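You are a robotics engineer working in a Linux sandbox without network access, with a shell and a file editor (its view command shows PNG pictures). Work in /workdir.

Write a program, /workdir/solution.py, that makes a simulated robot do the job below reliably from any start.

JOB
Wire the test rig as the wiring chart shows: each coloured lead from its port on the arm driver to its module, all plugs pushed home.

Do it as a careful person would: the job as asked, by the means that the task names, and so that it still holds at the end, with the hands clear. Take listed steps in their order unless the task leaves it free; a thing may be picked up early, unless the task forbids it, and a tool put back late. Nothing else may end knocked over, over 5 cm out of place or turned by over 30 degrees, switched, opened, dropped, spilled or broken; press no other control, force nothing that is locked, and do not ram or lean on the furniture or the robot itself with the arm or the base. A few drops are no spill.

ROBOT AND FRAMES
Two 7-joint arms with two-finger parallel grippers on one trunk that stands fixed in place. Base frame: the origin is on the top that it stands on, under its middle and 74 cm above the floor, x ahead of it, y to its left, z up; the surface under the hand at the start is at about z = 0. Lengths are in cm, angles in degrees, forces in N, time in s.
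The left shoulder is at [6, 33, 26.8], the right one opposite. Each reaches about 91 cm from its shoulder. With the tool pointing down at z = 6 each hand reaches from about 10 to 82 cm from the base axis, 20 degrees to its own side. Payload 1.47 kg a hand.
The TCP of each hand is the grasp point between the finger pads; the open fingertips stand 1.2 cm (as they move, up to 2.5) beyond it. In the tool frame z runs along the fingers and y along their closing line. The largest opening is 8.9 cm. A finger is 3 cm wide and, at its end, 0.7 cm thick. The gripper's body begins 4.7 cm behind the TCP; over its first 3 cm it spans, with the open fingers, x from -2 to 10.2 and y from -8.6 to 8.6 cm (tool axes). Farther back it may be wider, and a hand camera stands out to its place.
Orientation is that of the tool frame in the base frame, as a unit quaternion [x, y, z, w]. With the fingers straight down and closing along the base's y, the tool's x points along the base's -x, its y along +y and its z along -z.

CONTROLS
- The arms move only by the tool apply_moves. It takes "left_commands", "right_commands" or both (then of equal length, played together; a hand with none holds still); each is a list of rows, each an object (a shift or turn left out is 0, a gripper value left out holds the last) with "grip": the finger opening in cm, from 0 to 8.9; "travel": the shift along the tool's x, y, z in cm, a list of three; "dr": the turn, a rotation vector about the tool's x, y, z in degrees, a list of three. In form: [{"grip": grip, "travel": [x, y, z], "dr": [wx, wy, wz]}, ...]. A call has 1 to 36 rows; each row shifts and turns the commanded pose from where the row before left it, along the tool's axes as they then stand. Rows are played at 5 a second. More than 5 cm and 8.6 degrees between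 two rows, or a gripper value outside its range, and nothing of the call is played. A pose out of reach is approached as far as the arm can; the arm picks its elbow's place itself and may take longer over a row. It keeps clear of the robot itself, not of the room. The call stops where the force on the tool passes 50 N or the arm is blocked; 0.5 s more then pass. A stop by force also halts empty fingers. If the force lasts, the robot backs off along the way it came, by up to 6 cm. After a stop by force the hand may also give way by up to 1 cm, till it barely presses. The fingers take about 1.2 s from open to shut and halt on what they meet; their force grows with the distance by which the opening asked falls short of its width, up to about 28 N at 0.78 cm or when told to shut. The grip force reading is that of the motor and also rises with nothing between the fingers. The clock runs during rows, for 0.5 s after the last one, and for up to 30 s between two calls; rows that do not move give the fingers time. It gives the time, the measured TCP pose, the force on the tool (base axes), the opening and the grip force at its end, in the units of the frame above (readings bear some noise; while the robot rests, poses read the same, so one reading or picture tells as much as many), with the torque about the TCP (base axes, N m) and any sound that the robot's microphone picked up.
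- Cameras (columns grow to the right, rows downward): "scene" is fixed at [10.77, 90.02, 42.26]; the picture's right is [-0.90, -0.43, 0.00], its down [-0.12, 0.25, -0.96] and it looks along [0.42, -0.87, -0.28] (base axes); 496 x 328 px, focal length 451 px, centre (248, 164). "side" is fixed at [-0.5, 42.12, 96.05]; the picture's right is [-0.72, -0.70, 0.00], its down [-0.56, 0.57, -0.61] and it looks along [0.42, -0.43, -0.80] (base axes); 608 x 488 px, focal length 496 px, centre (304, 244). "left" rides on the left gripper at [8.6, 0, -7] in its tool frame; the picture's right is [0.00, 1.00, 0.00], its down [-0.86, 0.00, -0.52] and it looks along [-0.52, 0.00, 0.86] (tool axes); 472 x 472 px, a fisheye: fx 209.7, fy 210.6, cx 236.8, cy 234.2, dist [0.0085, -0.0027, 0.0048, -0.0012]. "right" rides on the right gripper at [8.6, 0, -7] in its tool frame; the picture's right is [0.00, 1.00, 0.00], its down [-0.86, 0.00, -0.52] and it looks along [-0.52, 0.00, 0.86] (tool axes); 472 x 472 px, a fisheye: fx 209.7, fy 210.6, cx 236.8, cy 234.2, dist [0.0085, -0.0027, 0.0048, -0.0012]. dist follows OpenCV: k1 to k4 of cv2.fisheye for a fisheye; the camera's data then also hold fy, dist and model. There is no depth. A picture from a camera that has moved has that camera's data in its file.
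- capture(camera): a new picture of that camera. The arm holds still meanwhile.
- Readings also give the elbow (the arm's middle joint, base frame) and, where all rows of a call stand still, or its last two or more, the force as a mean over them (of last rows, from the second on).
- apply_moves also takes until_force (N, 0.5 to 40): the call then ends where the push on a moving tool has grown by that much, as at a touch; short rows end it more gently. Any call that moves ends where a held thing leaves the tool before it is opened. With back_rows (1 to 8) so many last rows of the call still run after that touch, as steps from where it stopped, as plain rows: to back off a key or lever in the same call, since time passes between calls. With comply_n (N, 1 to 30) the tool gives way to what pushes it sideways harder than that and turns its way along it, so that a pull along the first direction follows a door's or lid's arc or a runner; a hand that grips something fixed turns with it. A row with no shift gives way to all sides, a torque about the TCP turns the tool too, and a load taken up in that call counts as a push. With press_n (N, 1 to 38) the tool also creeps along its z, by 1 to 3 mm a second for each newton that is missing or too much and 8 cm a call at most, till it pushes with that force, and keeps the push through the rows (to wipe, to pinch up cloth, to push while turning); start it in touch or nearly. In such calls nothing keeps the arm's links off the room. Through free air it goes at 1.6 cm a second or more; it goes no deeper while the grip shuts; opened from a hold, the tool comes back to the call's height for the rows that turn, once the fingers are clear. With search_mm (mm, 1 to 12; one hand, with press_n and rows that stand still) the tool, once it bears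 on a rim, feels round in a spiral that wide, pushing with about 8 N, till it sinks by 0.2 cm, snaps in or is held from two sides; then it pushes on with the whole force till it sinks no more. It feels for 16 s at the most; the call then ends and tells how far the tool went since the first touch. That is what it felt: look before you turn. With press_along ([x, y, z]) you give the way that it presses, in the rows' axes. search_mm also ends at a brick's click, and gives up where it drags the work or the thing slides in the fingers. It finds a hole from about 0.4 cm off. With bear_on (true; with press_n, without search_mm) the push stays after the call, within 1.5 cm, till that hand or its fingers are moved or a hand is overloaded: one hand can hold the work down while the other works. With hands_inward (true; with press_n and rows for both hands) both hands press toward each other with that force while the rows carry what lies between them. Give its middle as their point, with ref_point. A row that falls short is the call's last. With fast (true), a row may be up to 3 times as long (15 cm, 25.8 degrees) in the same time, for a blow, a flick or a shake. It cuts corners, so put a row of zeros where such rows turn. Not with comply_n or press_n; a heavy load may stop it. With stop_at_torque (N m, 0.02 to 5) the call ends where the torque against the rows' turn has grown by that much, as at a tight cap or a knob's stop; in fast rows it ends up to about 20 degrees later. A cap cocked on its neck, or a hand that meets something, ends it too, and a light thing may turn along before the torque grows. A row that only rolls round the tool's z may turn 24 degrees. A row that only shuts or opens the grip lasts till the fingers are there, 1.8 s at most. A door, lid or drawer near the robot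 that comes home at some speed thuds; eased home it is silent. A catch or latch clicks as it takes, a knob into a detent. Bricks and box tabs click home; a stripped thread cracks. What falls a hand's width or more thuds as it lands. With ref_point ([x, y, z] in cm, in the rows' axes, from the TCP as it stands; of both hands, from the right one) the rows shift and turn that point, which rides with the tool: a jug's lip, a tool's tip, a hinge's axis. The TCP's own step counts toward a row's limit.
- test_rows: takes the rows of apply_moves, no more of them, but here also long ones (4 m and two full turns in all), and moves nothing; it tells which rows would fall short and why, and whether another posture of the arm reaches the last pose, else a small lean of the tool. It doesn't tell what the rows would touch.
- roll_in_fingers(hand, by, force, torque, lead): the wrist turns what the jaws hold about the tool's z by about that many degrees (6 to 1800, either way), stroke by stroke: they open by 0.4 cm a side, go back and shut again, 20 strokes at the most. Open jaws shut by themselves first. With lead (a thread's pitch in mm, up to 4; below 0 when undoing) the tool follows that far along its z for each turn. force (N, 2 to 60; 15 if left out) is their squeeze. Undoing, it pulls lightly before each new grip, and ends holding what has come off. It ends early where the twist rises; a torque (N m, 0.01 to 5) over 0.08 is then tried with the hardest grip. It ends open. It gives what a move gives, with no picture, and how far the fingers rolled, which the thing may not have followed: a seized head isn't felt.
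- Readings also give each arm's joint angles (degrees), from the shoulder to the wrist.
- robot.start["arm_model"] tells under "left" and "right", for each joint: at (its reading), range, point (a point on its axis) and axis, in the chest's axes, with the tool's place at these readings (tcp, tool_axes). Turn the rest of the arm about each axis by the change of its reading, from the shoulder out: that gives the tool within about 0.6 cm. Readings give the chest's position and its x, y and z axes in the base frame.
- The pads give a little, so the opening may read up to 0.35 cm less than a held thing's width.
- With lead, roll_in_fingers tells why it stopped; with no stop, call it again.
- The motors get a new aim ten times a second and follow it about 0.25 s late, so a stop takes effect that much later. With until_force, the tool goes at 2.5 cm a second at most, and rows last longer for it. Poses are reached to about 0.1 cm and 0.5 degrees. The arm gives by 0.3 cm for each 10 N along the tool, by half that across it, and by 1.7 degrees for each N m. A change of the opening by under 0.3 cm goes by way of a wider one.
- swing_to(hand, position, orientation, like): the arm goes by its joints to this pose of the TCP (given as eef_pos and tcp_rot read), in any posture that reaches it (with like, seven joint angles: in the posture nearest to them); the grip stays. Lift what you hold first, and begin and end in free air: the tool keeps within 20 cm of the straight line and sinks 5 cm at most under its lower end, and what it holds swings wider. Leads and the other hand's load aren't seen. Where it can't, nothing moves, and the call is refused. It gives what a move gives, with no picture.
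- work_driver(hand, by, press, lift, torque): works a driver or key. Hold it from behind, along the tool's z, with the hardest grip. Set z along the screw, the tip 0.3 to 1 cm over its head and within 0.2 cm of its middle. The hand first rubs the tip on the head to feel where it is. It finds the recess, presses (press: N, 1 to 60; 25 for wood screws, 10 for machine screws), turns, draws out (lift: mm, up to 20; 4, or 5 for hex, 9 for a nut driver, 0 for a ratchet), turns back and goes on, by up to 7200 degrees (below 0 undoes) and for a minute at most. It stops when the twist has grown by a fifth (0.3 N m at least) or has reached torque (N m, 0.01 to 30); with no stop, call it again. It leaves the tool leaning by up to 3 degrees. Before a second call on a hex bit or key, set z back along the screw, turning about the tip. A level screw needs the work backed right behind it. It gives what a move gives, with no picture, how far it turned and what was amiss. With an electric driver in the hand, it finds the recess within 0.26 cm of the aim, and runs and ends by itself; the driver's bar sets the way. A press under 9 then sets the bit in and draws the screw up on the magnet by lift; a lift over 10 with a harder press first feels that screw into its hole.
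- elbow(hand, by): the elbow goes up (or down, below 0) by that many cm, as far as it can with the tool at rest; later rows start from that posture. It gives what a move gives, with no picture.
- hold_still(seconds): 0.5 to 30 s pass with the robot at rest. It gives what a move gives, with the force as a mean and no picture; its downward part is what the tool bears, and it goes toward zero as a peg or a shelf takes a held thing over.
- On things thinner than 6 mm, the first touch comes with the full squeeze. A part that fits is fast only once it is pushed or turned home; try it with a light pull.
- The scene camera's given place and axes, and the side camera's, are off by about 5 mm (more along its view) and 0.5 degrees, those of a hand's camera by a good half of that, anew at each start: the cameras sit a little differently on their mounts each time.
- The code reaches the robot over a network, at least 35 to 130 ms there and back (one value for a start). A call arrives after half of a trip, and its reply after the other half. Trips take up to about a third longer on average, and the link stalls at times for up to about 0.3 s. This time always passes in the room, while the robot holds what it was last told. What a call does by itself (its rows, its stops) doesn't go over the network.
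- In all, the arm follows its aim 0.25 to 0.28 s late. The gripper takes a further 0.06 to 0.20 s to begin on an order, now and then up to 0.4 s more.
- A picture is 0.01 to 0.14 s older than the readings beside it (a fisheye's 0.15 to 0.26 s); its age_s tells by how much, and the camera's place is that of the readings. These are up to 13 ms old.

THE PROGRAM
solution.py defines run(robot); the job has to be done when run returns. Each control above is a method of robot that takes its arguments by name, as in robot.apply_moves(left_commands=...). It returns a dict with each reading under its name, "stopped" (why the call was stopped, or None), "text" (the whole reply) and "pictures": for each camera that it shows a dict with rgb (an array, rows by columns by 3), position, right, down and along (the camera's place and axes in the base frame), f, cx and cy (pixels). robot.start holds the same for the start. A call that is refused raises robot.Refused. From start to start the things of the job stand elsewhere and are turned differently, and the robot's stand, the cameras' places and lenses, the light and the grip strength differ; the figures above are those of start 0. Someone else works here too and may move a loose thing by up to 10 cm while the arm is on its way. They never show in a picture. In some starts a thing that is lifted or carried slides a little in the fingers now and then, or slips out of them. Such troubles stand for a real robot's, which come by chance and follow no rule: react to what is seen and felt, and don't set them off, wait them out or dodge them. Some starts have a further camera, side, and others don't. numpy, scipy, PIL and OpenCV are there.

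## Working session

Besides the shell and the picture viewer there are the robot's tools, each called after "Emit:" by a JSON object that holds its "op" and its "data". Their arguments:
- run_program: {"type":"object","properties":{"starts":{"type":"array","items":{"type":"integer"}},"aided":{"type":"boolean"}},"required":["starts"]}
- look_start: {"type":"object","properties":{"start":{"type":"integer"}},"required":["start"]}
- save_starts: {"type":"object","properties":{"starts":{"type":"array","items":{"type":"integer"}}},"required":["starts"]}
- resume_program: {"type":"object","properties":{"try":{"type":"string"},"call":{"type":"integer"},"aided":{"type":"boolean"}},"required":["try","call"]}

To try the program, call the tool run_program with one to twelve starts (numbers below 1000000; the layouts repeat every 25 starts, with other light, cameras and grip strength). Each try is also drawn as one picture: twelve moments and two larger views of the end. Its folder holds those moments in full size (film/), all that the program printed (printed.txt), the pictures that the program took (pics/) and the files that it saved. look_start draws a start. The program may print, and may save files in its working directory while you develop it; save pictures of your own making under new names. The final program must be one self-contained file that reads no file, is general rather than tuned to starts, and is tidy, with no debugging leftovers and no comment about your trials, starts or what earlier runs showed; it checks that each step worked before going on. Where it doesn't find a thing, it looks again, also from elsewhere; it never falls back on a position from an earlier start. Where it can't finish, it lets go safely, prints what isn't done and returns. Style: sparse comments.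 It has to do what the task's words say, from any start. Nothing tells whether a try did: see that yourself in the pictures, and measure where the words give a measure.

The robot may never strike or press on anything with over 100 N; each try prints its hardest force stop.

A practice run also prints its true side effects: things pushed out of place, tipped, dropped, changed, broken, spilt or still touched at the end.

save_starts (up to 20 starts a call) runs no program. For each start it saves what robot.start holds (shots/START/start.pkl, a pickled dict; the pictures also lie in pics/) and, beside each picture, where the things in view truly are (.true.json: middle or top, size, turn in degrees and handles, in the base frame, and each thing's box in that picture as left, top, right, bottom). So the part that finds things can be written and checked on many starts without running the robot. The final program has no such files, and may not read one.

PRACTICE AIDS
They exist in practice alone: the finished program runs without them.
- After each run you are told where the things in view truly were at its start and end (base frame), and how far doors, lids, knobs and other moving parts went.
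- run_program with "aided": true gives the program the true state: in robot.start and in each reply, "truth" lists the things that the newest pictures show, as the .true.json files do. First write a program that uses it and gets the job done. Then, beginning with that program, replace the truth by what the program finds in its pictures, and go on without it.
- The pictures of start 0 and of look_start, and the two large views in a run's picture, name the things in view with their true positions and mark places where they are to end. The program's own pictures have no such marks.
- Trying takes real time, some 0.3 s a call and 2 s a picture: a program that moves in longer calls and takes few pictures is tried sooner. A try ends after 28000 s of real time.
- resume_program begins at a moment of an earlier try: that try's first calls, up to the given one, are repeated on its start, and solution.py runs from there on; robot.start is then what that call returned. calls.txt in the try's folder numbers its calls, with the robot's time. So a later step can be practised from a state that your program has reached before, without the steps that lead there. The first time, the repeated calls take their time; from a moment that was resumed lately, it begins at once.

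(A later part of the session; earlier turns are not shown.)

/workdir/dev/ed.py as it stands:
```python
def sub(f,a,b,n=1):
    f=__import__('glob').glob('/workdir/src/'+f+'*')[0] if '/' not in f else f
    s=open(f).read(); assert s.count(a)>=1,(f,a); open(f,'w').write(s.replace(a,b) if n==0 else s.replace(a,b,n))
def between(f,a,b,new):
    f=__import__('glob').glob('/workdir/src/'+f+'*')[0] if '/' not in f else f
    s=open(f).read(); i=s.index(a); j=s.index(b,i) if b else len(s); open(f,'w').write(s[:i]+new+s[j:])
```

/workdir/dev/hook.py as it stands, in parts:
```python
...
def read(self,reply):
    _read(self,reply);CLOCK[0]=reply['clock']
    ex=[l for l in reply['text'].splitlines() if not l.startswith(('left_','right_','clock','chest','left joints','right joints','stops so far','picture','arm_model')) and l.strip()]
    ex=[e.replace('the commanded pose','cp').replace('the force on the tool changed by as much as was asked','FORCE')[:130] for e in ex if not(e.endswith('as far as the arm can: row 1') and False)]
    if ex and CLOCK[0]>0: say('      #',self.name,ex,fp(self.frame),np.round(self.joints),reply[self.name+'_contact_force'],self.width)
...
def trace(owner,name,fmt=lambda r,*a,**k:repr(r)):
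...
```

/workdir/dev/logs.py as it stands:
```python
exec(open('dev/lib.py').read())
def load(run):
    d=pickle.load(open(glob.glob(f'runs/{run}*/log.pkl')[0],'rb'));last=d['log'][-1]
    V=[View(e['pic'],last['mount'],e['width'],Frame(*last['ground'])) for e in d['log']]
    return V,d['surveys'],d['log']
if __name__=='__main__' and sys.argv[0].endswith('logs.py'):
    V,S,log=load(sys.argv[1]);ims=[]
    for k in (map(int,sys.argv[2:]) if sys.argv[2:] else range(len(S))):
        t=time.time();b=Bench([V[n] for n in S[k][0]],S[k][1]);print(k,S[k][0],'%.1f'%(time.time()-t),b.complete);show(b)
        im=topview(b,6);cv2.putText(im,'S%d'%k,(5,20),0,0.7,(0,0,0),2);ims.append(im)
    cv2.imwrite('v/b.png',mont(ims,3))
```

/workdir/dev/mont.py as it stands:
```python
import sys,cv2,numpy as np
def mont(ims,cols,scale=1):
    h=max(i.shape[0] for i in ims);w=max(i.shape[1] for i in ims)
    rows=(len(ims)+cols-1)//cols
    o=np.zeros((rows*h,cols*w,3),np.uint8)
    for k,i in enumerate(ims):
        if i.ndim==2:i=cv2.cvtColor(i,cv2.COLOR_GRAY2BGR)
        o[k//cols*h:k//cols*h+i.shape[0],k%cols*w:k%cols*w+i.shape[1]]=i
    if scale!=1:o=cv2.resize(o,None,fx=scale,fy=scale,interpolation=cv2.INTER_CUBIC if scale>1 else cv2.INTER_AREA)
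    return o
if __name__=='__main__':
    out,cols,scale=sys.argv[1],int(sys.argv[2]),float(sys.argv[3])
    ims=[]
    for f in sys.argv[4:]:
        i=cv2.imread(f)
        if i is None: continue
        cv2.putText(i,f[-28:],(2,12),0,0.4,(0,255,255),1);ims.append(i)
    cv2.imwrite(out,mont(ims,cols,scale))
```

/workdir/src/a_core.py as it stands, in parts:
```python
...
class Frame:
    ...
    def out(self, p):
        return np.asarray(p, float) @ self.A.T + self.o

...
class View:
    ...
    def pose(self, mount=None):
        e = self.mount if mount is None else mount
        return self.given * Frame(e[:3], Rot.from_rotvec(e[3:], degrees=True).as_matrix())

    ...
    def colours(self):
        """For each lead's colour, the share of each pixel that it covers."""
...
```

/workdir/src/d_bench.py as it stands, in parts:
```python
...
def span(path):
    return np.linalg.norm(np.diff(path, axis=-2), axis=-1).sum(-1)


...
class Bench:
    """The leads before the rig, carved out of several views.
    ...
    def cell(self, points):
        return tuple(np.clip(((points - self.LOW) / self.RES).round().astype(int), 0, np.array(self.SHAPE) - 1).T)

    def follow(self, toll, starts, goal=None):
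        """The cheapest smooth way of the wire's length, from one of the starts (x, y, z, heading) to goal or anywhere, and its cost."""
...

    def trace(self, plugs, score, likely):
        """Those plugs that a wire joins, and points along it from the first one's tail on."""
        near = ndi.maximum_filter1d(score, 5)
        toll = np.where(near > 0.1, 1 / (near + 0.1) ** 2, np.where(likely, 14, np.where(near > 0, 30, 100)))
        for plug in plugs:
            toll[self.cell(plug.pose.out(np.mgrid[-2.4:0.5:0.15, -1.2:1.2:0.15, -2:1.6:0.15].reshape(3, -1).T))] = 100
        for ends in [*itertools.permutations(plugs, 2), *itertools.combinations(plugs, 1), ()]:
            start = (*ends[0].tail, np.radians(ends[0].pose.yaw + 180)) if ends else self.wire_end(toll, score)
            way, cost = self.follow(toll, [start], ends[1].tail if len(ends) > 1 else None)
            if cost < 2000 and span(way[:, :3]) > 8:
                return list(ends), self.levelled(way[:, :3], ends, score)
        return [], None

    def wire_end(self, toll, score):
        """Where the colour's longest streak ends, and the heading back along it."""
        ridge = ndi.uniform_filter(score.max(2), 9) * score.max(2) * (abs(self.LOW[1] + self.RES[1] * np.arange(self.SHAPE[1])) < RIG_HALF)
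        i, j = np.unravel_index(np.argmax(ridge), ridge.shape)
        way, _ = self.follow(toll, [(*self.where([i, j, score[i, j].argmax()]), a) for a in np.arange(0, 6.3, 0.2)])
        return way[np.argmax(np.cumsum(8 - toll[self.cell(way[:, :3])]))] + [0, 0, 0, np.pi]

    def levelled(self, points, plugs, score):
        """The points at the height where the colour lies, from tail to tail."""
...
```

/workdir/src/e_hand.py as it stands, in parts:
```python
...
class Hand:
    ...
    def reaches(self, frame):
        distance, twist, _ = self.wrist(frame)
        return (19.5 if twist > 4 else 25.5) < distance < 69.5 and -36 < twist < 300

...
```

View /workdir/v/b.png

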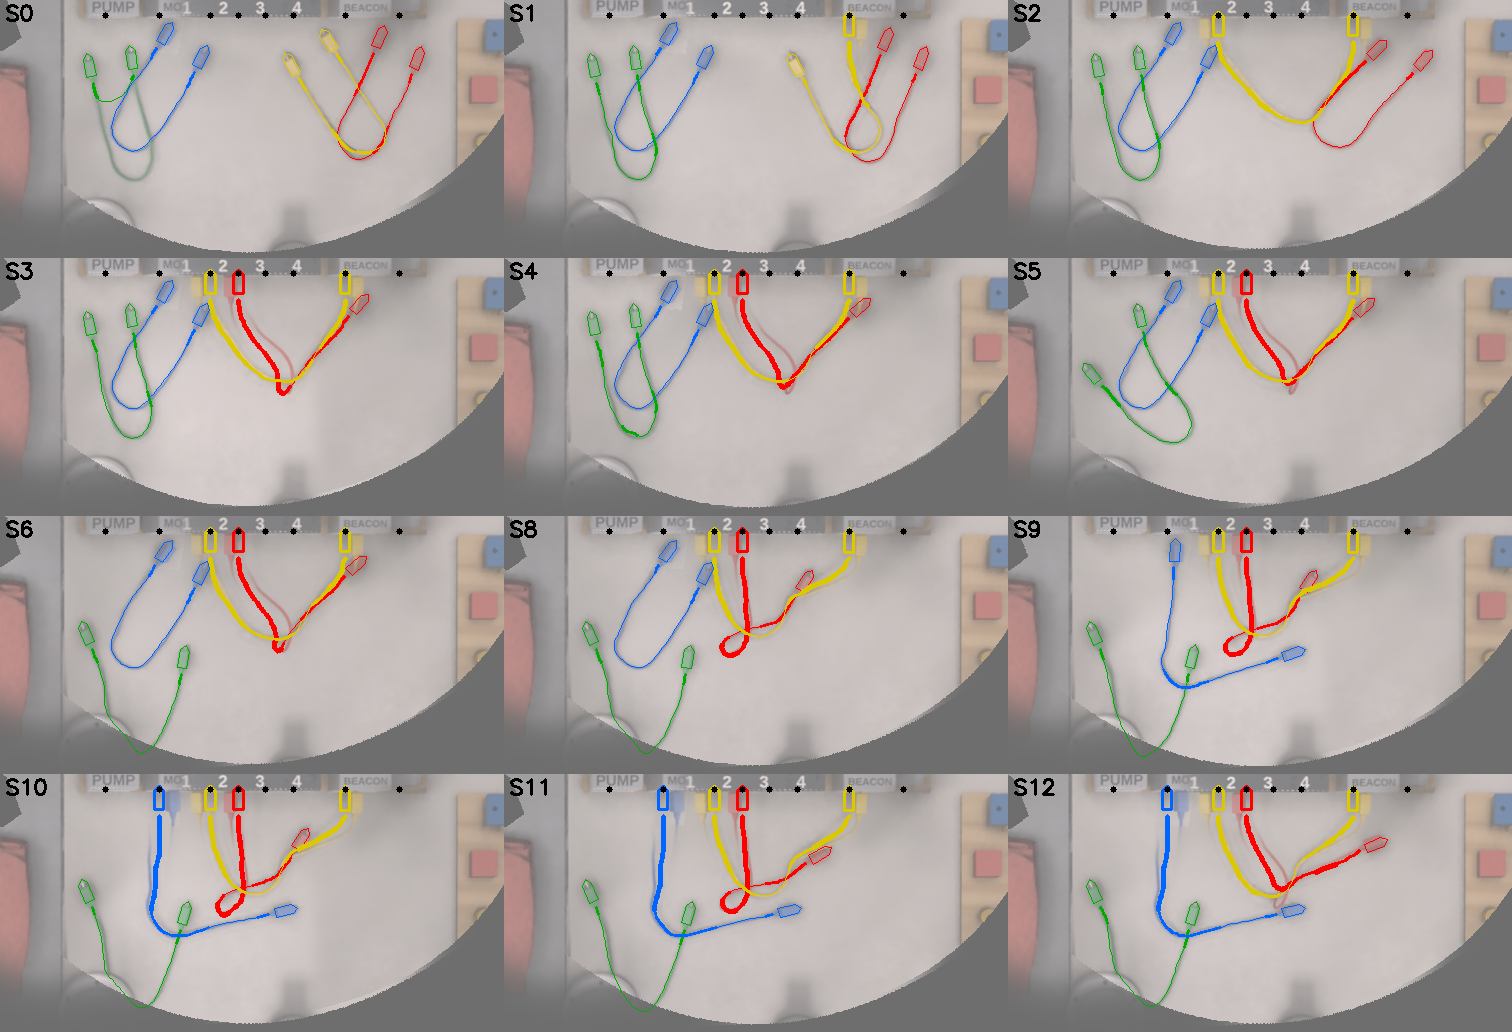

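```bash
cd /workdir && cat > /tmp/q.py <<'E'
import sys
sys.argv=['x']
exec(open('dev/logs.py').read())
V,S,log=load('026_start412')
ims=[]
for k in (0,1):
  for n in S[k][0]:
    v=V[n]
    im=v.rgb.copy()
    g=v.colours['green']
    o=im.copy(); o[g>0.3]=[255,0,255]
    ims.append(o[...,::-1])
cv2.imwrite('v/t.png',mont(ims,4))
E
python3 /tmp/q.py; grep -A6 "S0 " runs/026_start412/log.txt | head -20; grep improve runs/026_start412/log.txt | cut -c1-200
```

```text
  88/ 56.1 __init__ S0 True
        red   None (-2.07 -21.77 0.80 y-22 p-0.8) q0.92 | None (-5.62 -28.02 0.84 y-21 p1.0) q0.91 L=38.3
        yellowNone (-6.71 -5.91 0.86 y30 p0.9) q0.90 | None (-2.74 -12.01 0.87 y33 p1.1) q0.90 L=38.3
        green None (-6.83 27.35 0.83 y12 p-0.0) q0.90 | None (-5.50 20.28 0.91 y8 p0.7) q0.89 L=11.3
        blue  None (-5.46 7.83 0.87 y-26 p0.9) q0.88 | None (-1.57 13.71 0.92 y-32 p1.3) q0.87 L=38.2
 251/ 56.1 improve 24.1 (6.6) y1>6 y0>2 r0>(-19.5,11) b0>5 b1>1 r1>3 g1>4 g0>7 r0>0
 251/ 56.1 ways [((2.4, 0, -0.3, 0), 6), ((2.4, 15, -0.22, 0), 6)]
 251/ 56.1 improve 24.1 (6.6) y1>6 y0>2 r0>(-19.5,11) b0>5 b1>1 r1>3 g1>4 g0>7 r0>0
 345/127.4 improve 20.9 (3.1) y0>2 r0>(-19.5,11) g1>4 g0>7 b0>5 b1>1 r1>3 r0>0
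 419/188.2 improve 25.7 (6.6) r1>3 r0>(-19.5,11) g1>4 g0>7 b1>1 b0>5 r0>0
 501/253.9 improve 37.2 (11.7) r0>(-9,-2.5) g1>4 g0>7 r0>0 b1>1 b0>5
 562/300.5 improve 29.1 (1.3) g0>(-15,29) r0>0 b1>1 b0>5 g1>4 g0>7
 630/350.7 improve 28.2 (1.4) g1>(-19.5,11) r0>0 b1>1 b0>5 g1>4 g0>7
 702/396.9 improve 37.8 (23.1) r0>0 b1>1 b0>5 g1>4 g0>7
 771/440.9 improve 38.6 (24.0) r0>0 b1>1 b0>5 g1>4 g0>7
 846/490.7 improve 43.8 (3.6) b0>(-19.5,-7) b1>1 r0>0 b0>5 g1>4 g0>7
 902/540.4 improve 28.4 (1.2) b1>1 r0>0 b0>5 g1>4 g0>7
 951/588.0 improve 28.3 (17.9) r0>0 b0>5 g1>4 g0>7
 998/627.6 improve 29.7 (19.3) r0>0 b0>5 g1>4 g0>7
1063/685.7 improve 18.1 (7.7) r0>0 b0>5 g1>4 g0>7
1128/738.7 improve 10.3 (2.8) b0>5 g1>4 g0>7
1201/799.0 improve 10.0 (5.2) g1>4 g0>7
1251/842.7 improve 10.7 (5.9) g1>4 g0>7
1291/878.5 improve 12.3 (7.5) g1>4 g0>7
1335/918.8 improve 12.5 (7.8) g1>4 g0>7
1381/961.3 improve 15.9 (11.1) g1>4 g0>7
1453/1019.0 improve 11.8 (6.9) g1>4 g0>7
1508/1069.1 improve 12.7 (12.7) g0>7
1539/1103.0 improve 13.4 (13.4) g0>7
1597/1158.5 improve 11.5 (11.5) g0>7
```

View /workdir/v/t.png

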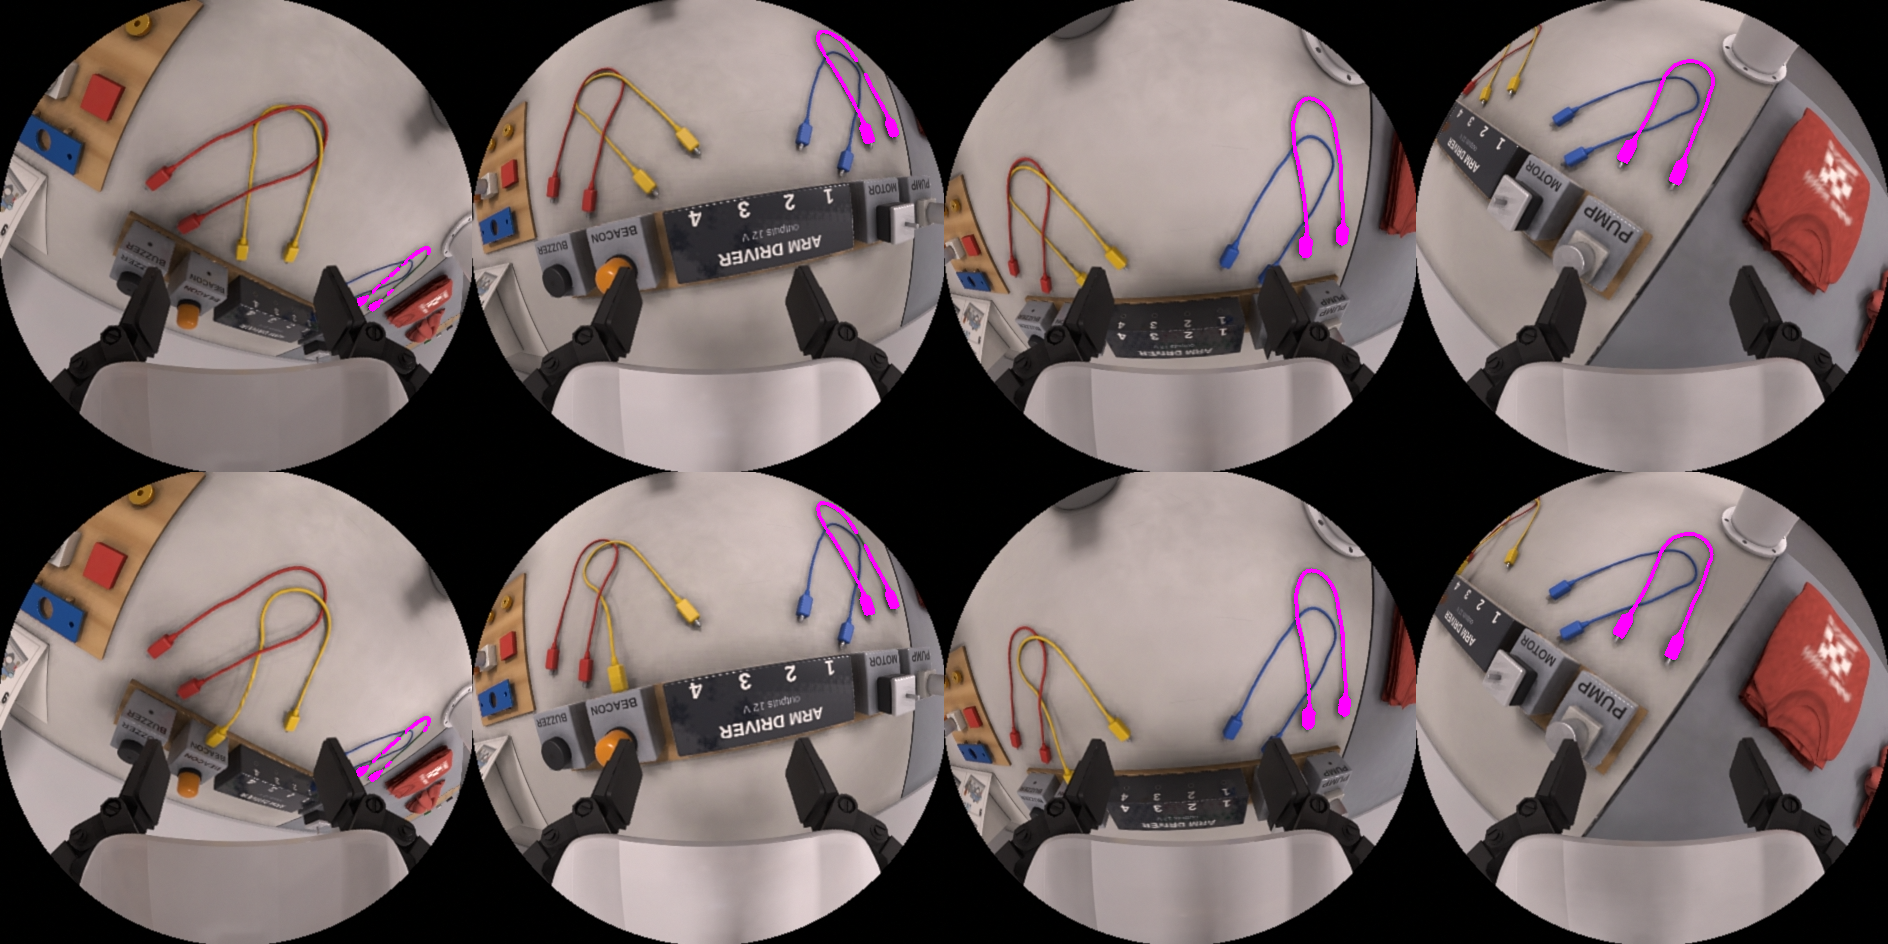

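```bash
cd /workdir && cat > /tmp/q.py <<'E'
import sys
sys.argv=['x']
exec(open('dev/logs.py').read())
V,S,log=load('026_start412')
_f=Bench.follow
KEEP=[]
def f(self,toll,starts,goal=None):
    w,c=_f(self,toll,starts,goal); print('follow',np.round(starts[0],2),goal,'cost %.0f span %.1f'%(c,span(w[:,:3]))); KEEP.append((toll,w)); return w,c
Bench.follow=f
b=Bench([V[n] for n in S[0][0]],S[0][1])
toll,w=KEEP[2]
print(np.c_[w,toll[b.cell(w[:,:3])]].round(2))
im=np.clip(255-toll.min(2)*2.5,0,255).astype(np.uint8)[::-1,::-1]
cv2.imwrite('v/t.png',cv2.resize(im,None,fx=4,fy=4,interpolation=cv2.INTER_NEAREST))
E
python3 /tmp/q.py
```

```text
follow [ -5.87 -20.24   0.85   2.76] [ -9.463 -26.576   0.768] cost 160 span 37.6
follow [-10.25  -7.96   0.8    3.67] [ -6.192 -14.217   0.791] cost 196 span 37.6
follow [-10.84  26.49   0.84   3.35] [-9.564 19.732  0.863] cost 1375 span 10.8
follow [-9.14  9.64  0.8   2.68] [-5.044 15.888  0.819] cost 150 span 37.6
[[-10.84  26.49   0.84   3.35   1.24]
 [-10.84  26.49   0.78   3.35   1.24]
 [-11.46  26.36   0.74   3.35   1.18]
 [-12.07  26.23   0.67   3.35   1.04]
 [-12.07  26.23   0.67   3.35   1.04]
 [-12.07  26.23   0.67   3.35   1.04]
 [-12.07  26.23   0.67   3.35   1.04]
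 [-12.07  26.23   0.67   3.35   1.04]
 [-12.07  26.23   0.67   3.35   1.04]
 [-12.07  26.23   0.67   3.35   1.04]
 [-12.07  26.23   0.67   3.35   1.04]
 [-12.07  26.23   0.67   3.35   1.04]
 [-12.07  26.23   0.67   3.35   1.04]
 [-12.07  26.23   0.67   3.35   1.04]
 [-12.07  26.23   0.67   3.35   1.04]
 [-12.07  26.23   0.67   3.35   1.04]
 [-12.07  26.23   0.67   3.35   1.04]
 [-12.07  26.23   0.67   3.35   1.04]
 [-12.07  26.23   0.67   3.35   1.04]
 [-12.07  26.23   0.67   3.35   1.04]
 [-12.07  26.23   0.67   3.35   1.04]
 [-12.07  26.23   0.67   3.35   1.04]
 [-12.07  26.23   0.67   3.35   1.04]
 [-12.07  26.23   0.67   3.35   1.04]
 [-12.07  26.23   0.67   3.35   1.04]
 [-12.07  26.23   0.67   3.35   1.04]
 [-12.07  26.23   0.67   3.35   1.04]
 [-12.07  26.23   0.67   3.35   1.04]
 [-12.07  26.23   0.67   3.35   1.04]
 [-12.07  26.23   0.67   3.35   1.04]
 [-12.07  26.23   0.67   3.35   1.04]
 [-12.07  26.23   0.67   3.35   1.04]
 [-12.07  26.23   0.67   3.35   1.04]
 [-12.07  26.23   0.67   3.35   1.04]
 [-12.07  26.23   0.67   3.35   1.04]
 [-12.07  26.23   0.67   3.35   1.04]
 [-12.07  26.23   0.67   3.35   1.04]
 [-12.07  26.23   0.67   3.35   1.04]
 [-12.07  26.23   0.67   3.35   1.04]
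 [-12.07  26.23   0.67   3.35   1.04]
 [-12.07  26.23   0.67   3.35   1.04]
 [-12.07  26.23   0.67   3.35   1.04]
 [-12.07  26.23   0.67   3.35   1.04]
 [-12.07  26.23   0.67   3.35   1.04]
 [-12.07  26.23   0.67   3.35   1.04]
 [-12.07  26.23   0.67   3.35   1.04]
 [-12.07  26.23   0.67   3.35   1.04]
 [-12.68  26.1    0.66   3.35   1.14]
 [-13.24  25.82   0.53   3.6    2.15]
 [-13.72  25.41   0.5    3.85   9.07]
 [-13.94  24.82   0.47   4.35 100.  ]
 [-14.01  24.2    0.44   4.6  100.  ]
 [-13.92  23.58   0.41   4.85 100.  ]
 [-13.68  23.     0.38   5.1  100.  ]
 [-13.44  22.42   0.35   5.1  100.  ]
 [-13.15  21.87   0.32   5.2   30.  ]
 [-12.72  21.4    0.29   5.45  30.  ]
 [-12.26  20.99   0.26   5.55  30.  ]
 [-11.7   20.7    0.23   5.8   30.  ]
 [-11.14  20.41   0.23   5.8   30.  ]
 [ -9.56  19.73   0.86   5.8    1.13]]
```

View /workdir/v/t.png

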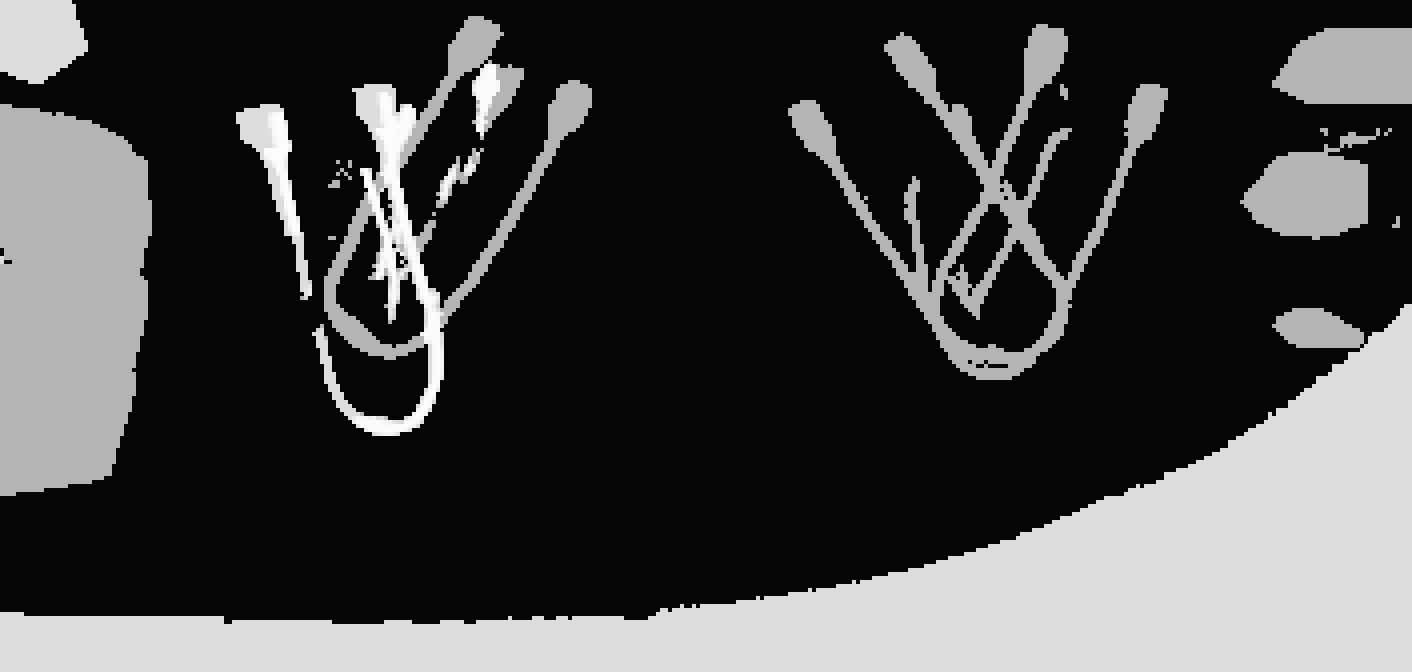

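```bash
cd /workdir && for r in runs/024_* runs/026_*; do grep -H -E "L=[0-9.]+" $r/log.txt | sed -E 's/^runs\/([0-9]+_start[0-9]+)\/log.txt: +([a-z]+) ?.*L=([0-9.]+)/\1 \2 \3/' ; done | awk '{n++; if ($3<35) {print; k++}} END {print k, n}'; ls dev; nproc
```

```text
024_start322 green 18.7
024_start322 green 33.6
024_start337 red 34.5
026_start401 red 29.5
026_start401 red 29.0
026_start401 red 29.8
026_start401 red 31.4
026_start401 red 29.8
026_start401 red 31.4
026_start401 red 33.4
026_start408 red 34.8
026_start408 red 32.0
026_start408 red 30.3
026_start408 red 32.7
026_start412 green 11.3
026_start412 red 34.4
026_start412 green 34.7
026_start412 green 34.6
026_start412 red 31.7
026_start412 green 34.2
026_start412 red 28.0
026_start412 green 34.9
026_start412 red 28.2
026_start412 red 28.3
026_start412 red 28.3
026_start412 red 28.3
026_start412 red 27.4
026_start412 red 28.4
026_start412 red 28.5
026_start412 red 28.6
026_start418 green 33.5
31 1168
ba0.py
base.py
cam.py
ed.py
exp.sh
exp1.py
exp2.py
exp3.py
exp4.py
hook.py
layouts.py
lib.py
logs.py
miss.py
mont.py
pick.py
replan.py
sum.sh
t_plan.py
t_rig.py
t_trace.py
takes.py
x1.py
x2.py
x_swing.py
2
```

```bash
cd /workdir && cat dev/pick.py dev/ed.py dev/lib.py; grep -n -E "__init__|L=(1|2|3[0-4])" runs/026_start401/log.txt runs/026_start408/log.txt runs/026_start412/log.txt | cut -c1-160 | grep -B1 "L=" | cut -c1-150 | head -70
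```

```text
exec(open('dev/logs.py').read().split("if __name__")[0])
ims=[]
for a in sys.argv[1:]:
    run,k=a.rsplit('_',1);k=int(k);V,S,log=load(run);t=time.time();b=Bench([V[n] for n in S[k][0]],S[k][1])
    print(a,'%.1f'%(time.time()-t),b.complete,' '.join('%s:%.2f,%.2f'%(c[0],*(p.quality for p in b.plugs[c])) for c in b.plugs))
    im=topview(b,6);cv2.putText(im,'%s S%d'%(run[-3:],k),(5,240),0,0.7,(0,0,0),2);ims.append(im)
cv2.imwrite('v/b.png',mont(ims,3))
def sub(f,a,b,n=1):
    f=__import__('glob').glob('/workdir/src/'+f+'*')[0] if '/' not in f else f
    s=open(f).read(); assert s.count(a)>=1,(f,a); open(f,'w').write(s.replace(a,b) if n==0 else s.replace(a,b,n))
def between(f,a,b,new):
    f=__import__('glob').glob('/workdir/src/'+f+'*')[0] if '/' not in f else f
    s=open(f).read(); i=s.index(a); j=s.index(b,i) if b else len(s); open(f,'w').write(s[:i]+new+s[j:])
import glob,pickle,sys,time,json
sys.path.insert(0,'dev')
exec(''.join(open(f).read() for f in sorted(glob.glob('src/[a-y]_*.py'))))
from mont import mont
np.set_printoptions(precision=3,suppress=True,linewidth=160)
def tint(v):
    o=np.zeros(v.rgb.shape,np.float32)
    for n,c in zip(HUES,[(0,0,255),(0,255,255),(0,255,0),(255,100,0)]): o+=v.colours[n][...,None]*c
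    o[v.clear==0]=o[v.clear==0]*0.5+v.rgb[v.clear==0][...,::-1]*0.3+40
    return np.clip(o,0,255).astype(np.uint8)
BGR={'red':(0,0,255),'yellow':(0,200,220),'green':(0,170,0),'blue':(255,100,0)}
def topview(b,k=9,wires=None):
    xs=np.arange(3,-40,-1/k);ys=np.arange(42,-42,-1/k)
    ims=[];
    P=grid(xs,ys,0.3)
    acc=np.zeros((len(xs),len(ys),3));w=np.zeros((len(xs),len(ys)))+1e-9
    for v in b.views:
        d=np.linalg.norm(P-v.pose().o,axis=-1);ww=v.shows(P)*(20/d)**30
        acc+=v.sample(P,v.rgb)[...,::-1]*ww[...,None];w+=ww
    im=(acc/w[...,None]*0.5+110).astype(np.uint8)
    px=lambda p:(int((42-p[1])*k),int((3-p[0])*k))
    for c in b.wires:
        W=b.wires[c]
        if W is not None:
            for i in range(len(W)-1): cv2.line(im,px(W[i]),px(W[i+1]),BGR[c],1+int(W[i,2]>0.55)+int(W[i,2]>1.5)+int(W[i,2]>3))
        for p in b.plugs[c]:
            q=p.pose.out([[0,.8,0],[0.9,0,0],[0,-.8,0],[-3,-.8,0],[-3,.8,0]])
            cv2.polylines(im,[np.array([px(a) for a in q])],True,BGR[c],2 if p.socket is not None else 1)
    for y in SOCKETS: cv2.circle(im,px((0.5,y)),3,(0,0,0),-1)
    return im
def show(b):
    for c in b.wires:
        W=b.wires[c]
        print('  %-6s'%c,' | '.join('%s (%.2f %.2f %.2f) y%.0f p%.0f q%.2f'%(p.socket,*p.pose.o,p.pose.yaw,p.pose.pitch,p.quality) for p in b.plugs[c]),'L=%.1f'%np.linalg.norm(np.diff(W,axis=0),axis=1).sum() if W is not None else '')
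runs/026_start401/log.txt:18: 289/114.8 __init__ S1 True
runs/026_start401/log.txt:19:        red   None (-13.10 -26.04 0.89 y28 p0.6) q0.91 | None (-19.25 -20.05 0.90 y41 p0.9) q0.90 L=29.5
runs/026_start401/log.txt:34: 381/164.3 __init__ S2 True
runs/026_start401/log.txt:35:        red   None (-13.08 -26.01 0.92 y29 p0.9) q0.91 | None (-19.22 -20.03 0.94 y41 p1.0) q0.89 L=29.0
runs/026_start401/log.txt:50: 458/211.5 __init__ S3 True
runs/026_start401/log.txt:51:        red   None (-13.09 -26.03 0.90 y28 p0.7) q0.91 | None (-19.24 -20.03 0.91 y41 p0.9) q0.89 L=29.8
runs/026_start401/log.txt:66: 533/259.2 __init__ S4 True
runs/026_start401/log.txt:67:        red   None (-13.08 -26.05 0.90 y28 p0.8) q0.91 | None (-19.22 -20.05 0.91 y41 p0.9) q0.89 L=31.4
runs/026_start401/log.txt:83: 607/312.4 __init__ S5 True
runs/026_start401/log.txt:84:        red   None (-13.09 -26.03 0.92 y28 p0.4) q0.91 | None (-19.22 -20.04 0.94 y41 p0.9) q0.90 L=29.8
runs/026_start401/log.txt:100: 685/366.5 __init__ S6 True
runs/026_start401/log.txt:101:        red   None (-13.09 -26.03 0.90 y28 p0.9) q0.91 | None (-19.23 -20.05 0.90 y41 p0.8) q0.90 L=31.4
runs/026_start401/log.txt:116: 755/414.7 __init__ S7 True
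runs/026_start401/log.txt:117:        red   None (-13.09 -26.02 0.91 y28 p0.7) q0.91 | None (-19.22 -20.02 0.92 y41 p0.9) q0.89 L=33.4
--
runs/026_start408/log.txt:92: 763/369.7 __init__ S6 True
runs/026_start408/log.txt:93:        red   None (-19.24 -15.71 0.86 y24 p0.2) q0.92 | None (-14.81 -22.47 0.93 y11 p1.4) q0.92 L=34.8
runs/026_start408/log.txt:108: 850/424.9 __init__ S7 True
runs/026_start408/log.txt:109:        red   None (-19.23 -15.71 0.85 y24 p0.3) q0.92 | None (-14.79 -22.48 0.90 y11 p1.3) q0.92 L=32.0
runs/026_start408/log.txt:124: 914/473.8 __init__ S8 True
runs/026_start408/log.txt:125:        red   None (-19.25 -15.71 0.88 y24 p0.6) q0.92 | None (-14.80 -22.46 0.91 y11 p1.2) q0.92 L=30.3
runs/026_start408/log.txt:145: 992/545.3 __init__ S9 True
runs/026_start408/log.txt:146:        red   None (-14.79 -22.48 0.89 y11 p1.3) q0.92 | None (-19.24 -15.70 0.85 y24 p0.5) q0.92 L=32.7
--
runs/026_start412/log.txt:6:  88/ 56.1 __init__ S0 True
runs/026_start412/log.txt:9:        green None (-6.83 27.35 0.83 y12 p-0.0) q0.90 | None (-5.50 20.28 0.91 y8 p0.7) q0.89 L=11.3
--
runs/026_start412/log.txt:76: 623/350.7 __init__ S5 True
runs/026_start412/log.txt:77:        red   3 (0.04 2.30 4.00 y0 p0.0) q0.92 | None (-4.32 -18.42 0.78 y-49 p-0.5) q0.91 L=34.4
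--
runs/026_start412/log.txt:98: 766/440.9 __init__ S7 True
runs/026_start412/log.txt:101:        green None (-19.40 11.10 0.87 y-10 p1.6) q0.83 | None (-15.47 28.12 0.90 y22 p2.0) q0.87 L=34.7
--
runs/026_start412/log.txt:136: 950/588.0 __init__ S10 True
runs/026_start412/log.txt:139:        green None (-19.15 10.83 0.87 y-16 p1.9) q0.83 | None (-15.46 28.11 0.86 y22 p0.8) q0.89 L=34.6
--
runs/026_start412/log.txt:160:1061/685.7 __init__ S12 True
runs/026_start412/log.txt:161:        red   3 (0.01 2.30 4.00 y0 p0.0) q0.91 | None (-8.30 -20.44 0.81 y-68 p-3.2) q0.91 L=31.7
runs/026_start412/log.txt:163:        green None (-19.15 10.83 0.90 y-16 p2.4) q0.84 | None (-15.47 28.10 0.90 y22 p1.1) q0.88 L=34.2
runs/026_start412/log.txt:176:1127/738.7 __init__ S13 True
runs/026_start412/log.txt:177:        red   3 (0.03 2.30 4.00 y0 p0.0) q0.93 | 0 (-0.04 24.50 4.00 y0 p0.0) q0.90 L=28.0
runs/026_start412/log.txt:179:        green None (-19.14 10.81 0.89 y-16 p2.4) q0.85 | None (-15.48 28.10 0.88 y22 p1.0) q0.87 L=34.9
runs/026_start412/log.txt:193:1201/799.0 __init__ S14 True
runs/026_start412/log.txt:194:        red   3 (0.02 2.30 4.00 y0 p0.0) q0.92 | 0 (-0.06 24.50 4.00 y0 p0.0) q0.88 L=28.2
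runs/026_start412/log.txt:204:1251/842.7 __init__ S15 True
runs/026_start412/log.txt:205:        red   3 (0.02 2.30 4.00 y0 p0.0) q0.89 | 0 (-0.06 24.50 4.00 y0 p0.0) q0.87 L=28.3
runs/026_start412/log.txt:217:1291/878.5 __init__ S16 True
runs/026_start412/log.txt:218:        red   3 (0.06 2.30 4.00 y0 p0.0) q0.89 | 0 (-0.04 24.50 4.00 y0 p0.0) q0.88 L=28.3
runs/026_start412/log.txt:229:1335/918.8 __init__ S17 True
runs/026_start412/log.txt:230:        red   3 (0.02 2.30 4.00 y0 p0.0) q0.91 | 0 (-0.08 24.50 4.00 y0 p0.0) q0.87 L=28.3
runs/026_start412/log.txt:243:1381/961.3 __init__ S18 True
runs/026_start412/log.txt:244:        red   3 (0.05 2.30 4.00 y0 p0.0) q0.92 | 0 (-0.05 24.50 4.00 y0 p0.0) q0.86 L=27.4
runs/026_start412/log.txt:259:1453/1019.0 __init__ S19 True
runs/026_start412/log.txt:260:        red   3 (0.05 2.30 4.00 y0 p0.0) q0.91 | 0 (-0.04 24.50 4.00 y0 p0.0) q0.84 L=28.4
runs/026_start412/log.txt:276:1508/1069.1 __init__ S20 True
runs/026_start412/log.txt:277:        red   3 (0.04 2.30 4.00 y0 p0.0) q0.91 | 0 (-0.05 24.50 4.00 y0 p0.0) q0.87 L=28.5
runs/026_start412/log.txt:290:1539/1103.0 __init__ S21 True
runs/026_start412/log.txt:291:        red   3 (0.05 2.30 4.00 y0 p0.0) q0.91 | 0 (-0.06 24.50 4.00 y0 p0.0) q0.87 L=28.6
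```

```bash
cd /workdir && python3 dev/pick.py 026_start401_1 026_start408_8 026_start412_13 026_start412_14 026_start412_15 026_start412_16 026_start412_17 026_start412_18 026_start412_19 026_start412_20 026_start412_21 026_start412_23
```

```text
026_start401_1 6.1 True r:0.91,0.90 y:0.90,0.89 g:0.93,0.92 b:0.92,0.91
026_start408_8 5.6 True r:0.92,0.92 y:0.86,0.84 g:0.90,0.89 b:0.86,0.86
026_start412_13 6.3 True r:0.93,0.90 y:0.91,0.85 g:0.85,0.87 b:0.90,0.88
026_start412_14 5.1 True r:0.92,0.88 y:0.91,0.85 g:0.87,0.86 b:0.91,0.88
026_start412_15 5.1 True r:0.89,0.87 y:0.92,0.84 g:0.89,0.87 b:0.87,0.86
026_start412_16 5.2 True r:0.89,0.88 y:0.92,0.84 g:0.88,0.88 b:0.88,0.86
026_start412_17 5.2 True r:0.91,0.87 y:0.92,0.85 g:0.89,0.88 b:0.87,0.85
026_start412_18 4.7 True r:0.92,0.86 y:0.91,0.78 g:0.90,0.88 b:0.84,0.83
026_start412_19 5.3 True r:0.91,0.84 y:0.93,0.80 g:0.88,0.85 b:0.81,0.80
026_start412_20 5.2 True r:0.91,0.87 y:0.91,0.80 g:0.86,0.88 b:0.81,0.81
026_start412_21 4.9 True r:0.91,0.87 y:0.92,0.79 g:0.84,0.89 b:0.81,0.80
026_start412_23 5.0 True r:0.91,0.84 y:0.90,0.79 g:0.90,0.88 b:0.83,0.81
```

View /workdir/v/b.png

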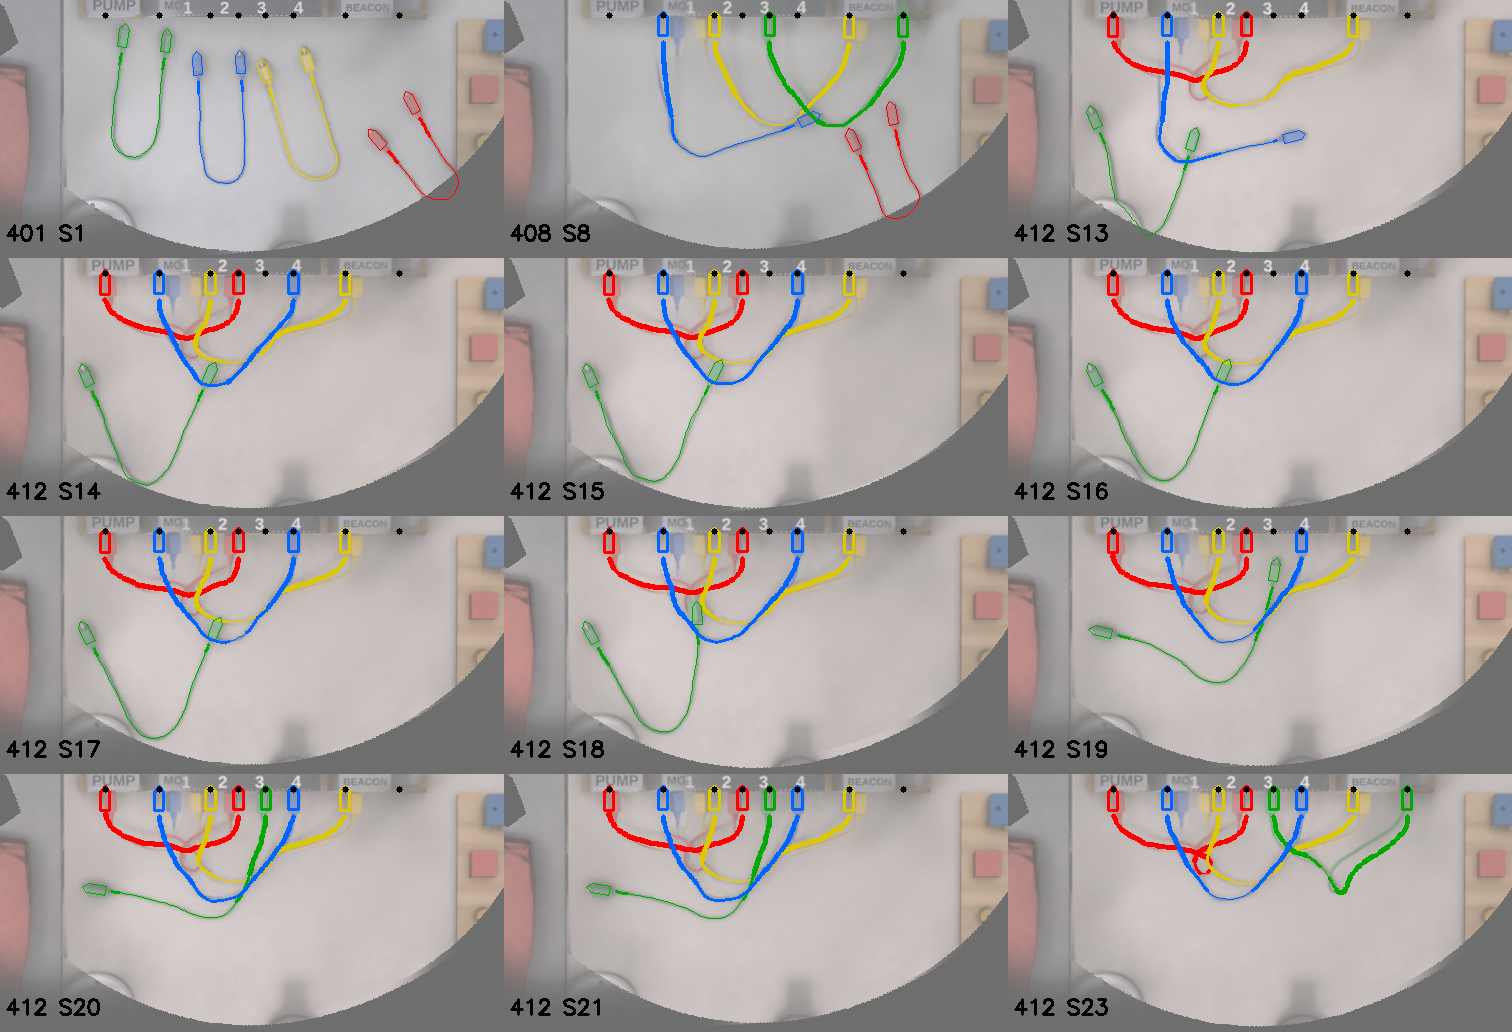

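```bash
cd /workdir && cp -r src src_old6 && cat > /tmp/e.py <<'E'
exec(open('dev/ed.py').read())
between('d','    def trace(self','    def wire_end','''    def trace(self, plugs, score, likely):
        """Those plugs that a wire joins, and points along it from the first one's tail on."""
        near, beside = ndi.maximum_filter1d(score, 5), ndi.maximum_filter(score, (7, 7, 3)) > 0.3
        toll = np.select([near > 0.1, likely, near > 0, beside], [1 / (near + 0.1) ** 2, 14, 30, 40], 100)
        for plug in plugs:
            toll[self.cell(plug.pose.out(np.mgrid[-2.4:0.5:0.15, -1.2:1.2:0.15, -2:1.6:0.15].reshape(3, -1).T))] = 100
        for count in (2, 1, 0):
            least, best = 2000, None
            for ends in itertools.permutations(plugs, count):
                start = (*ends[0].tail, np.radians(ends[0].pose.yaw + 180)) if ends else self.wire_end(toll, score)
                way, cost = self.follow(toll, [start], ends[1].tail if count == 2 else None)
                if cost < least and span(way[:, :3]) > 8:
                    least, best = cost, (list(ends), self.levelled(way[:, :3], ends, score))
                if least < 500:
                    break
            if best:
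                return best
        return [], None

''')
sub('e','(19.5 if twist','(20.7 if twist')
E
python3 /tmp/e.py && cat > dev/cmp.py <<'E'
# wire lengths and plug counts for all logged surveys of the given runs
exec(open('dev/logs.py').read().split("if __name__")[0])
for run in sys.argv[1:]:
    V,S,log=load(run)
    for k in range(len(S)):
        t=time.time();b=Bench([V[n] for n in S[k][0]],S[k][1])
        L={c:span(w) for c,w in b.wires.items()}
        if not b.complete or min(L.values())<35 or min(p.quality for ps in b.plugs.values() for p in ps)<0.75:
            print(run,k,'%.1f'%(time.time()-t),b.complete,' '.join('%s:%.2f,%.2f,L%.0f'%(c[0],*(p.quality for p in b.plugs[c]),L[c]) for c in b.plugs),flush=True)
E
(python3 dev/cmp.py 026_start412 022_start312 024_start314 > /tmp/c1.txt 2>&1 &) ; python3 dev/cmp.py 019_start320 024_start322 024_start319 > /tmp/c2.txt 2>&1; sleep 60; cat /tmp/c1.txt /tmp/c2.txt
```

```text
Still running in the background as job /tmp/bash_jobs.1000/76c7068e9b65 (pid 7273).
```

```bash
cat /tmp/c1.txt /tmp/c2.txt; pgrep -f cmp.py
```

```text
026_start412 5 7.9 True r:0.92,0.91,L33 y:0.92,0.91,L38 g:0.90,0.88,L38 b:0.89,0.87,L38
026_start412 6 7.3 True r:0.92,0.92,L32 y:0.91,0.91,L38 g:0.83,0.88,L35 b:0.89,0.87,L38
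026_start412 7 7.8 True r:0.91,0.89,L33 y:0.94,0.87,L38 g:0.83,0.87,L35 b:0.89,0.88,L38
026_start412 11 8.1 True r:0.91,0.91,L39 y:0.92,0.85,L38 g:0.84,0.88,L35 b:0.87,0.86,L39
026_start412 12 7.9 True r:0.91,0.91,L32 y:0.91,0.85,L38 g:0.84,0.88,L35 b:0.88,0.86,L39
026_start412 13 7.9 True r:0.93,0.90,L28 y:0.91,0.85,L39 g:0.85,0.87,L35 b:0.90,0.88,L39
026_start412 14 6.8 True r:0.92,0.88,L28 y:0.91,0.85,L39 g:0.87,0.86,L38 b:0.91,0.88,L39
026_start412 15 5.8 True r:0.89,0.87,L30 y:0.92,0.84,L39 g:0.89,0.87,L38 b:0.87,0.86,L39
026_start412 16 5.7 True r:0.89,0.88,L28 y:0.92,0.84,L39 g:0.88,0.88,L38 b:0.88,0.86,L39
026_start412 17 6.7 True r:0.91,0.87,L28 y:0.92,0.85,L39 g:0.89,0.88,L38 b:0.87,0.85,L39
026_start412 18 6.7 True r:0.92,0.86,L27 y:0.91,0.78,L40 g:0.90,0.88,L38 b:0.84,0.83,L39
026_start412 19 6.2 True r:0.91,0.84,L29 y:0.93,0.80,L39 g:0.88,0.85,L38 b:0.81,0.80,L39
026_start412 20 7.5 True r:0.91,0.87,L29 y:0.91,0.80,L38 g:0.86,0.88,L39 b:0.81,0.81,L39
026_start412 21 6.3 True r:0.91,0.87,L28 y:0.92,0.79,L38 g:0.84,0.89,L39 b:0.81,0.80,L39
022_start312 15 13.5 True r:0.75,0.78,L38 y:0.94,0.91,L38 g:0.92,0.86,L38 b:0.94,0.89,L39
022_start312 17 13.8 True r:0.73,0.78,L39 y:0.94,0.92,L38 g:0.92,0.87,L38 b:0.93,0.86,L39
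022_start312 20 12.5 True r:0.73,0.78,L39 y:0.94,0.91,L38 g:0.94,0.87,L38 b:0.93,0.88,L39
022_start312 22 7.5 True r:0.72,0.78,L39 y:0.94,0.92,L38 g:0.93,0.88,L38 b:0.92,0.89,L39
019_start320 11 7.1 True r:0.91,0.89,L34 y:0.90,0.89,L38 g:0.89,0.88,L38 b:0.89,0.91,L38
019_start320 12 6.3 True r:0.92,0.91,L31 y:0.90,0.90,L38 g:0.89,0.88,L38 b:0.89,0.90,L38
019_start320 13 7.1 True r:0.91,0.91,L31 y:0.90,0.89,L38 g:0.92,0.92,L38 b:0.90,0.89,L39
019_start320 14 7.5 True r:0.91,0.91,L31 y:0.90,0.91,L38 g:0.91,0.90,L38 b:0.90,0.90,L38
019_start320 15 13.0 True r:0.92,0.91,L31 y:0.89,0.90,L38 g:0.92,0.92,L38 b:0.90,0.83,L38
019_start320 16 7.5 True r:0.92,0.92,L33 y:0.91,0.90,L38 g:0.90,0.88,L38 b:0.88,0.90,L25
019_start320 17 7.2 True r:0.92,0.91,L31 y:0.90,0.90,L38 g:0.89,0.89,L38 b:0.90,0.90,L38
019_start320 18 15.8 False r:0.92,0.91,L33 y:0.90,0.83,L38 g:0.90,0.88,L38 b:0.81,0.00,L14
019_start320 19 21.2 False r:0.90,0.89,L35 y:0.89,0.81,L38 g:0.90,0.89,L38 b:0.82,0.00,L14
019_start320 20 6.9 True r:0.92,0.90,L37 y:0.91,0.87,L38 g:0.90,0.89,L38 b:0.90,0.90,L25
019_start320 21 7.4 True r:0.93,0.90,L37 y:0.87,0.87,L38 g:0.91,0.89,L38 b:0.88,0.90,L26
019_start320 22 7.4 True r:0.92,0.90,L38 y:0.86,0.86,L38 g:0.91,0.85,L38 b:0.91,0.89,L24
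019_start320 23 7.6 True r:0.88,0.90,L38 y:0.88,0.83,L38 g:0.91,0.89,L38 b:0.90,0.88,L34
019_start320 24 13.0 True r:0.89,0.90,L39 y:0.88,0.85,L38 g:0.88,0.86,L38 b:0.89,0.81,L34
019_start320 25 7.4 True r:0.87,0.91,L39 y:0.87,0.84,L38 g:0.88,0.91,L38 b:0.89,0.87,L34
019_start320 30 6.7 True r:0.89,0.92,L38 y:0.88,0.84,L38 g:0.88,0.87,L38 b:0.88,0.88,L34
019_start320 31 7.3 True r:0.90,0.90,L38 y:0.89,0.85,L38 g:0.89,0.89,L35 b:0.88,0.87,L38
024_start322 4 13.6 True r:0.86,0.93,L38 y:0.92,0.91,L38 g:0.91,0.89,L38 b:0.87,0.71,L38
024_start322 5 19.0 True r:0.86,0.92,L38 y:0.90,0.89,L38 g:0.89,0.89,L38 b:0.89,0.74,L38
024_start322 6 14.6 True r:0.86,0.93,L38 y:0.93,0.92,L39 g:0.90,0.88,L39 b:0.87,0.70,L37
024_start322 7 17.7 True r:0.86,0.93,L38 y:0.89,0.89,L38 g:0.90,0.90,L38 b:0.89,0.71,L38
024_start322 8 14.8 True r:0.87,0.93,L39 y:0.90,0.90,L39 g:0.91,0.89,L38 b:0.88,0.71,L37
024_start322 9 15.8 True r:0.86,0.93,L38 y:0.89,0.88,L38 g:0.90,0.88,L38 b:0.88,0.74,L38
024_start322 12 6.3 True r:0.93,0.87,L39 y:0.86,0.69,L39 g:0.93,0.91,L39 b:0.86,0.92,L39
024_start322 14 6.7 True r:0.93,0.85,L38 y:0.91,0.89,L39 g:0.89,0.93,L33 b:0.91,0.89,L39
024_start322 15 6.1 True r:0.94,0.88,L38 y:0.93,0.92,L39 g:0.91,0.93,L34 b:0.92,0.91,L39
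024_start319 6 9.1 True r:0.92,0.90,L38 y:0.92,0.90,L38 g:0.75,0.74,L38 b:0.90,0.86,L39
024_start319 7 11.0 False r:0.89,0.93,L39 y:0.93,0.84,L39 g:0.00,0.71,L38 b:0.93,0.91,L39
7280
```

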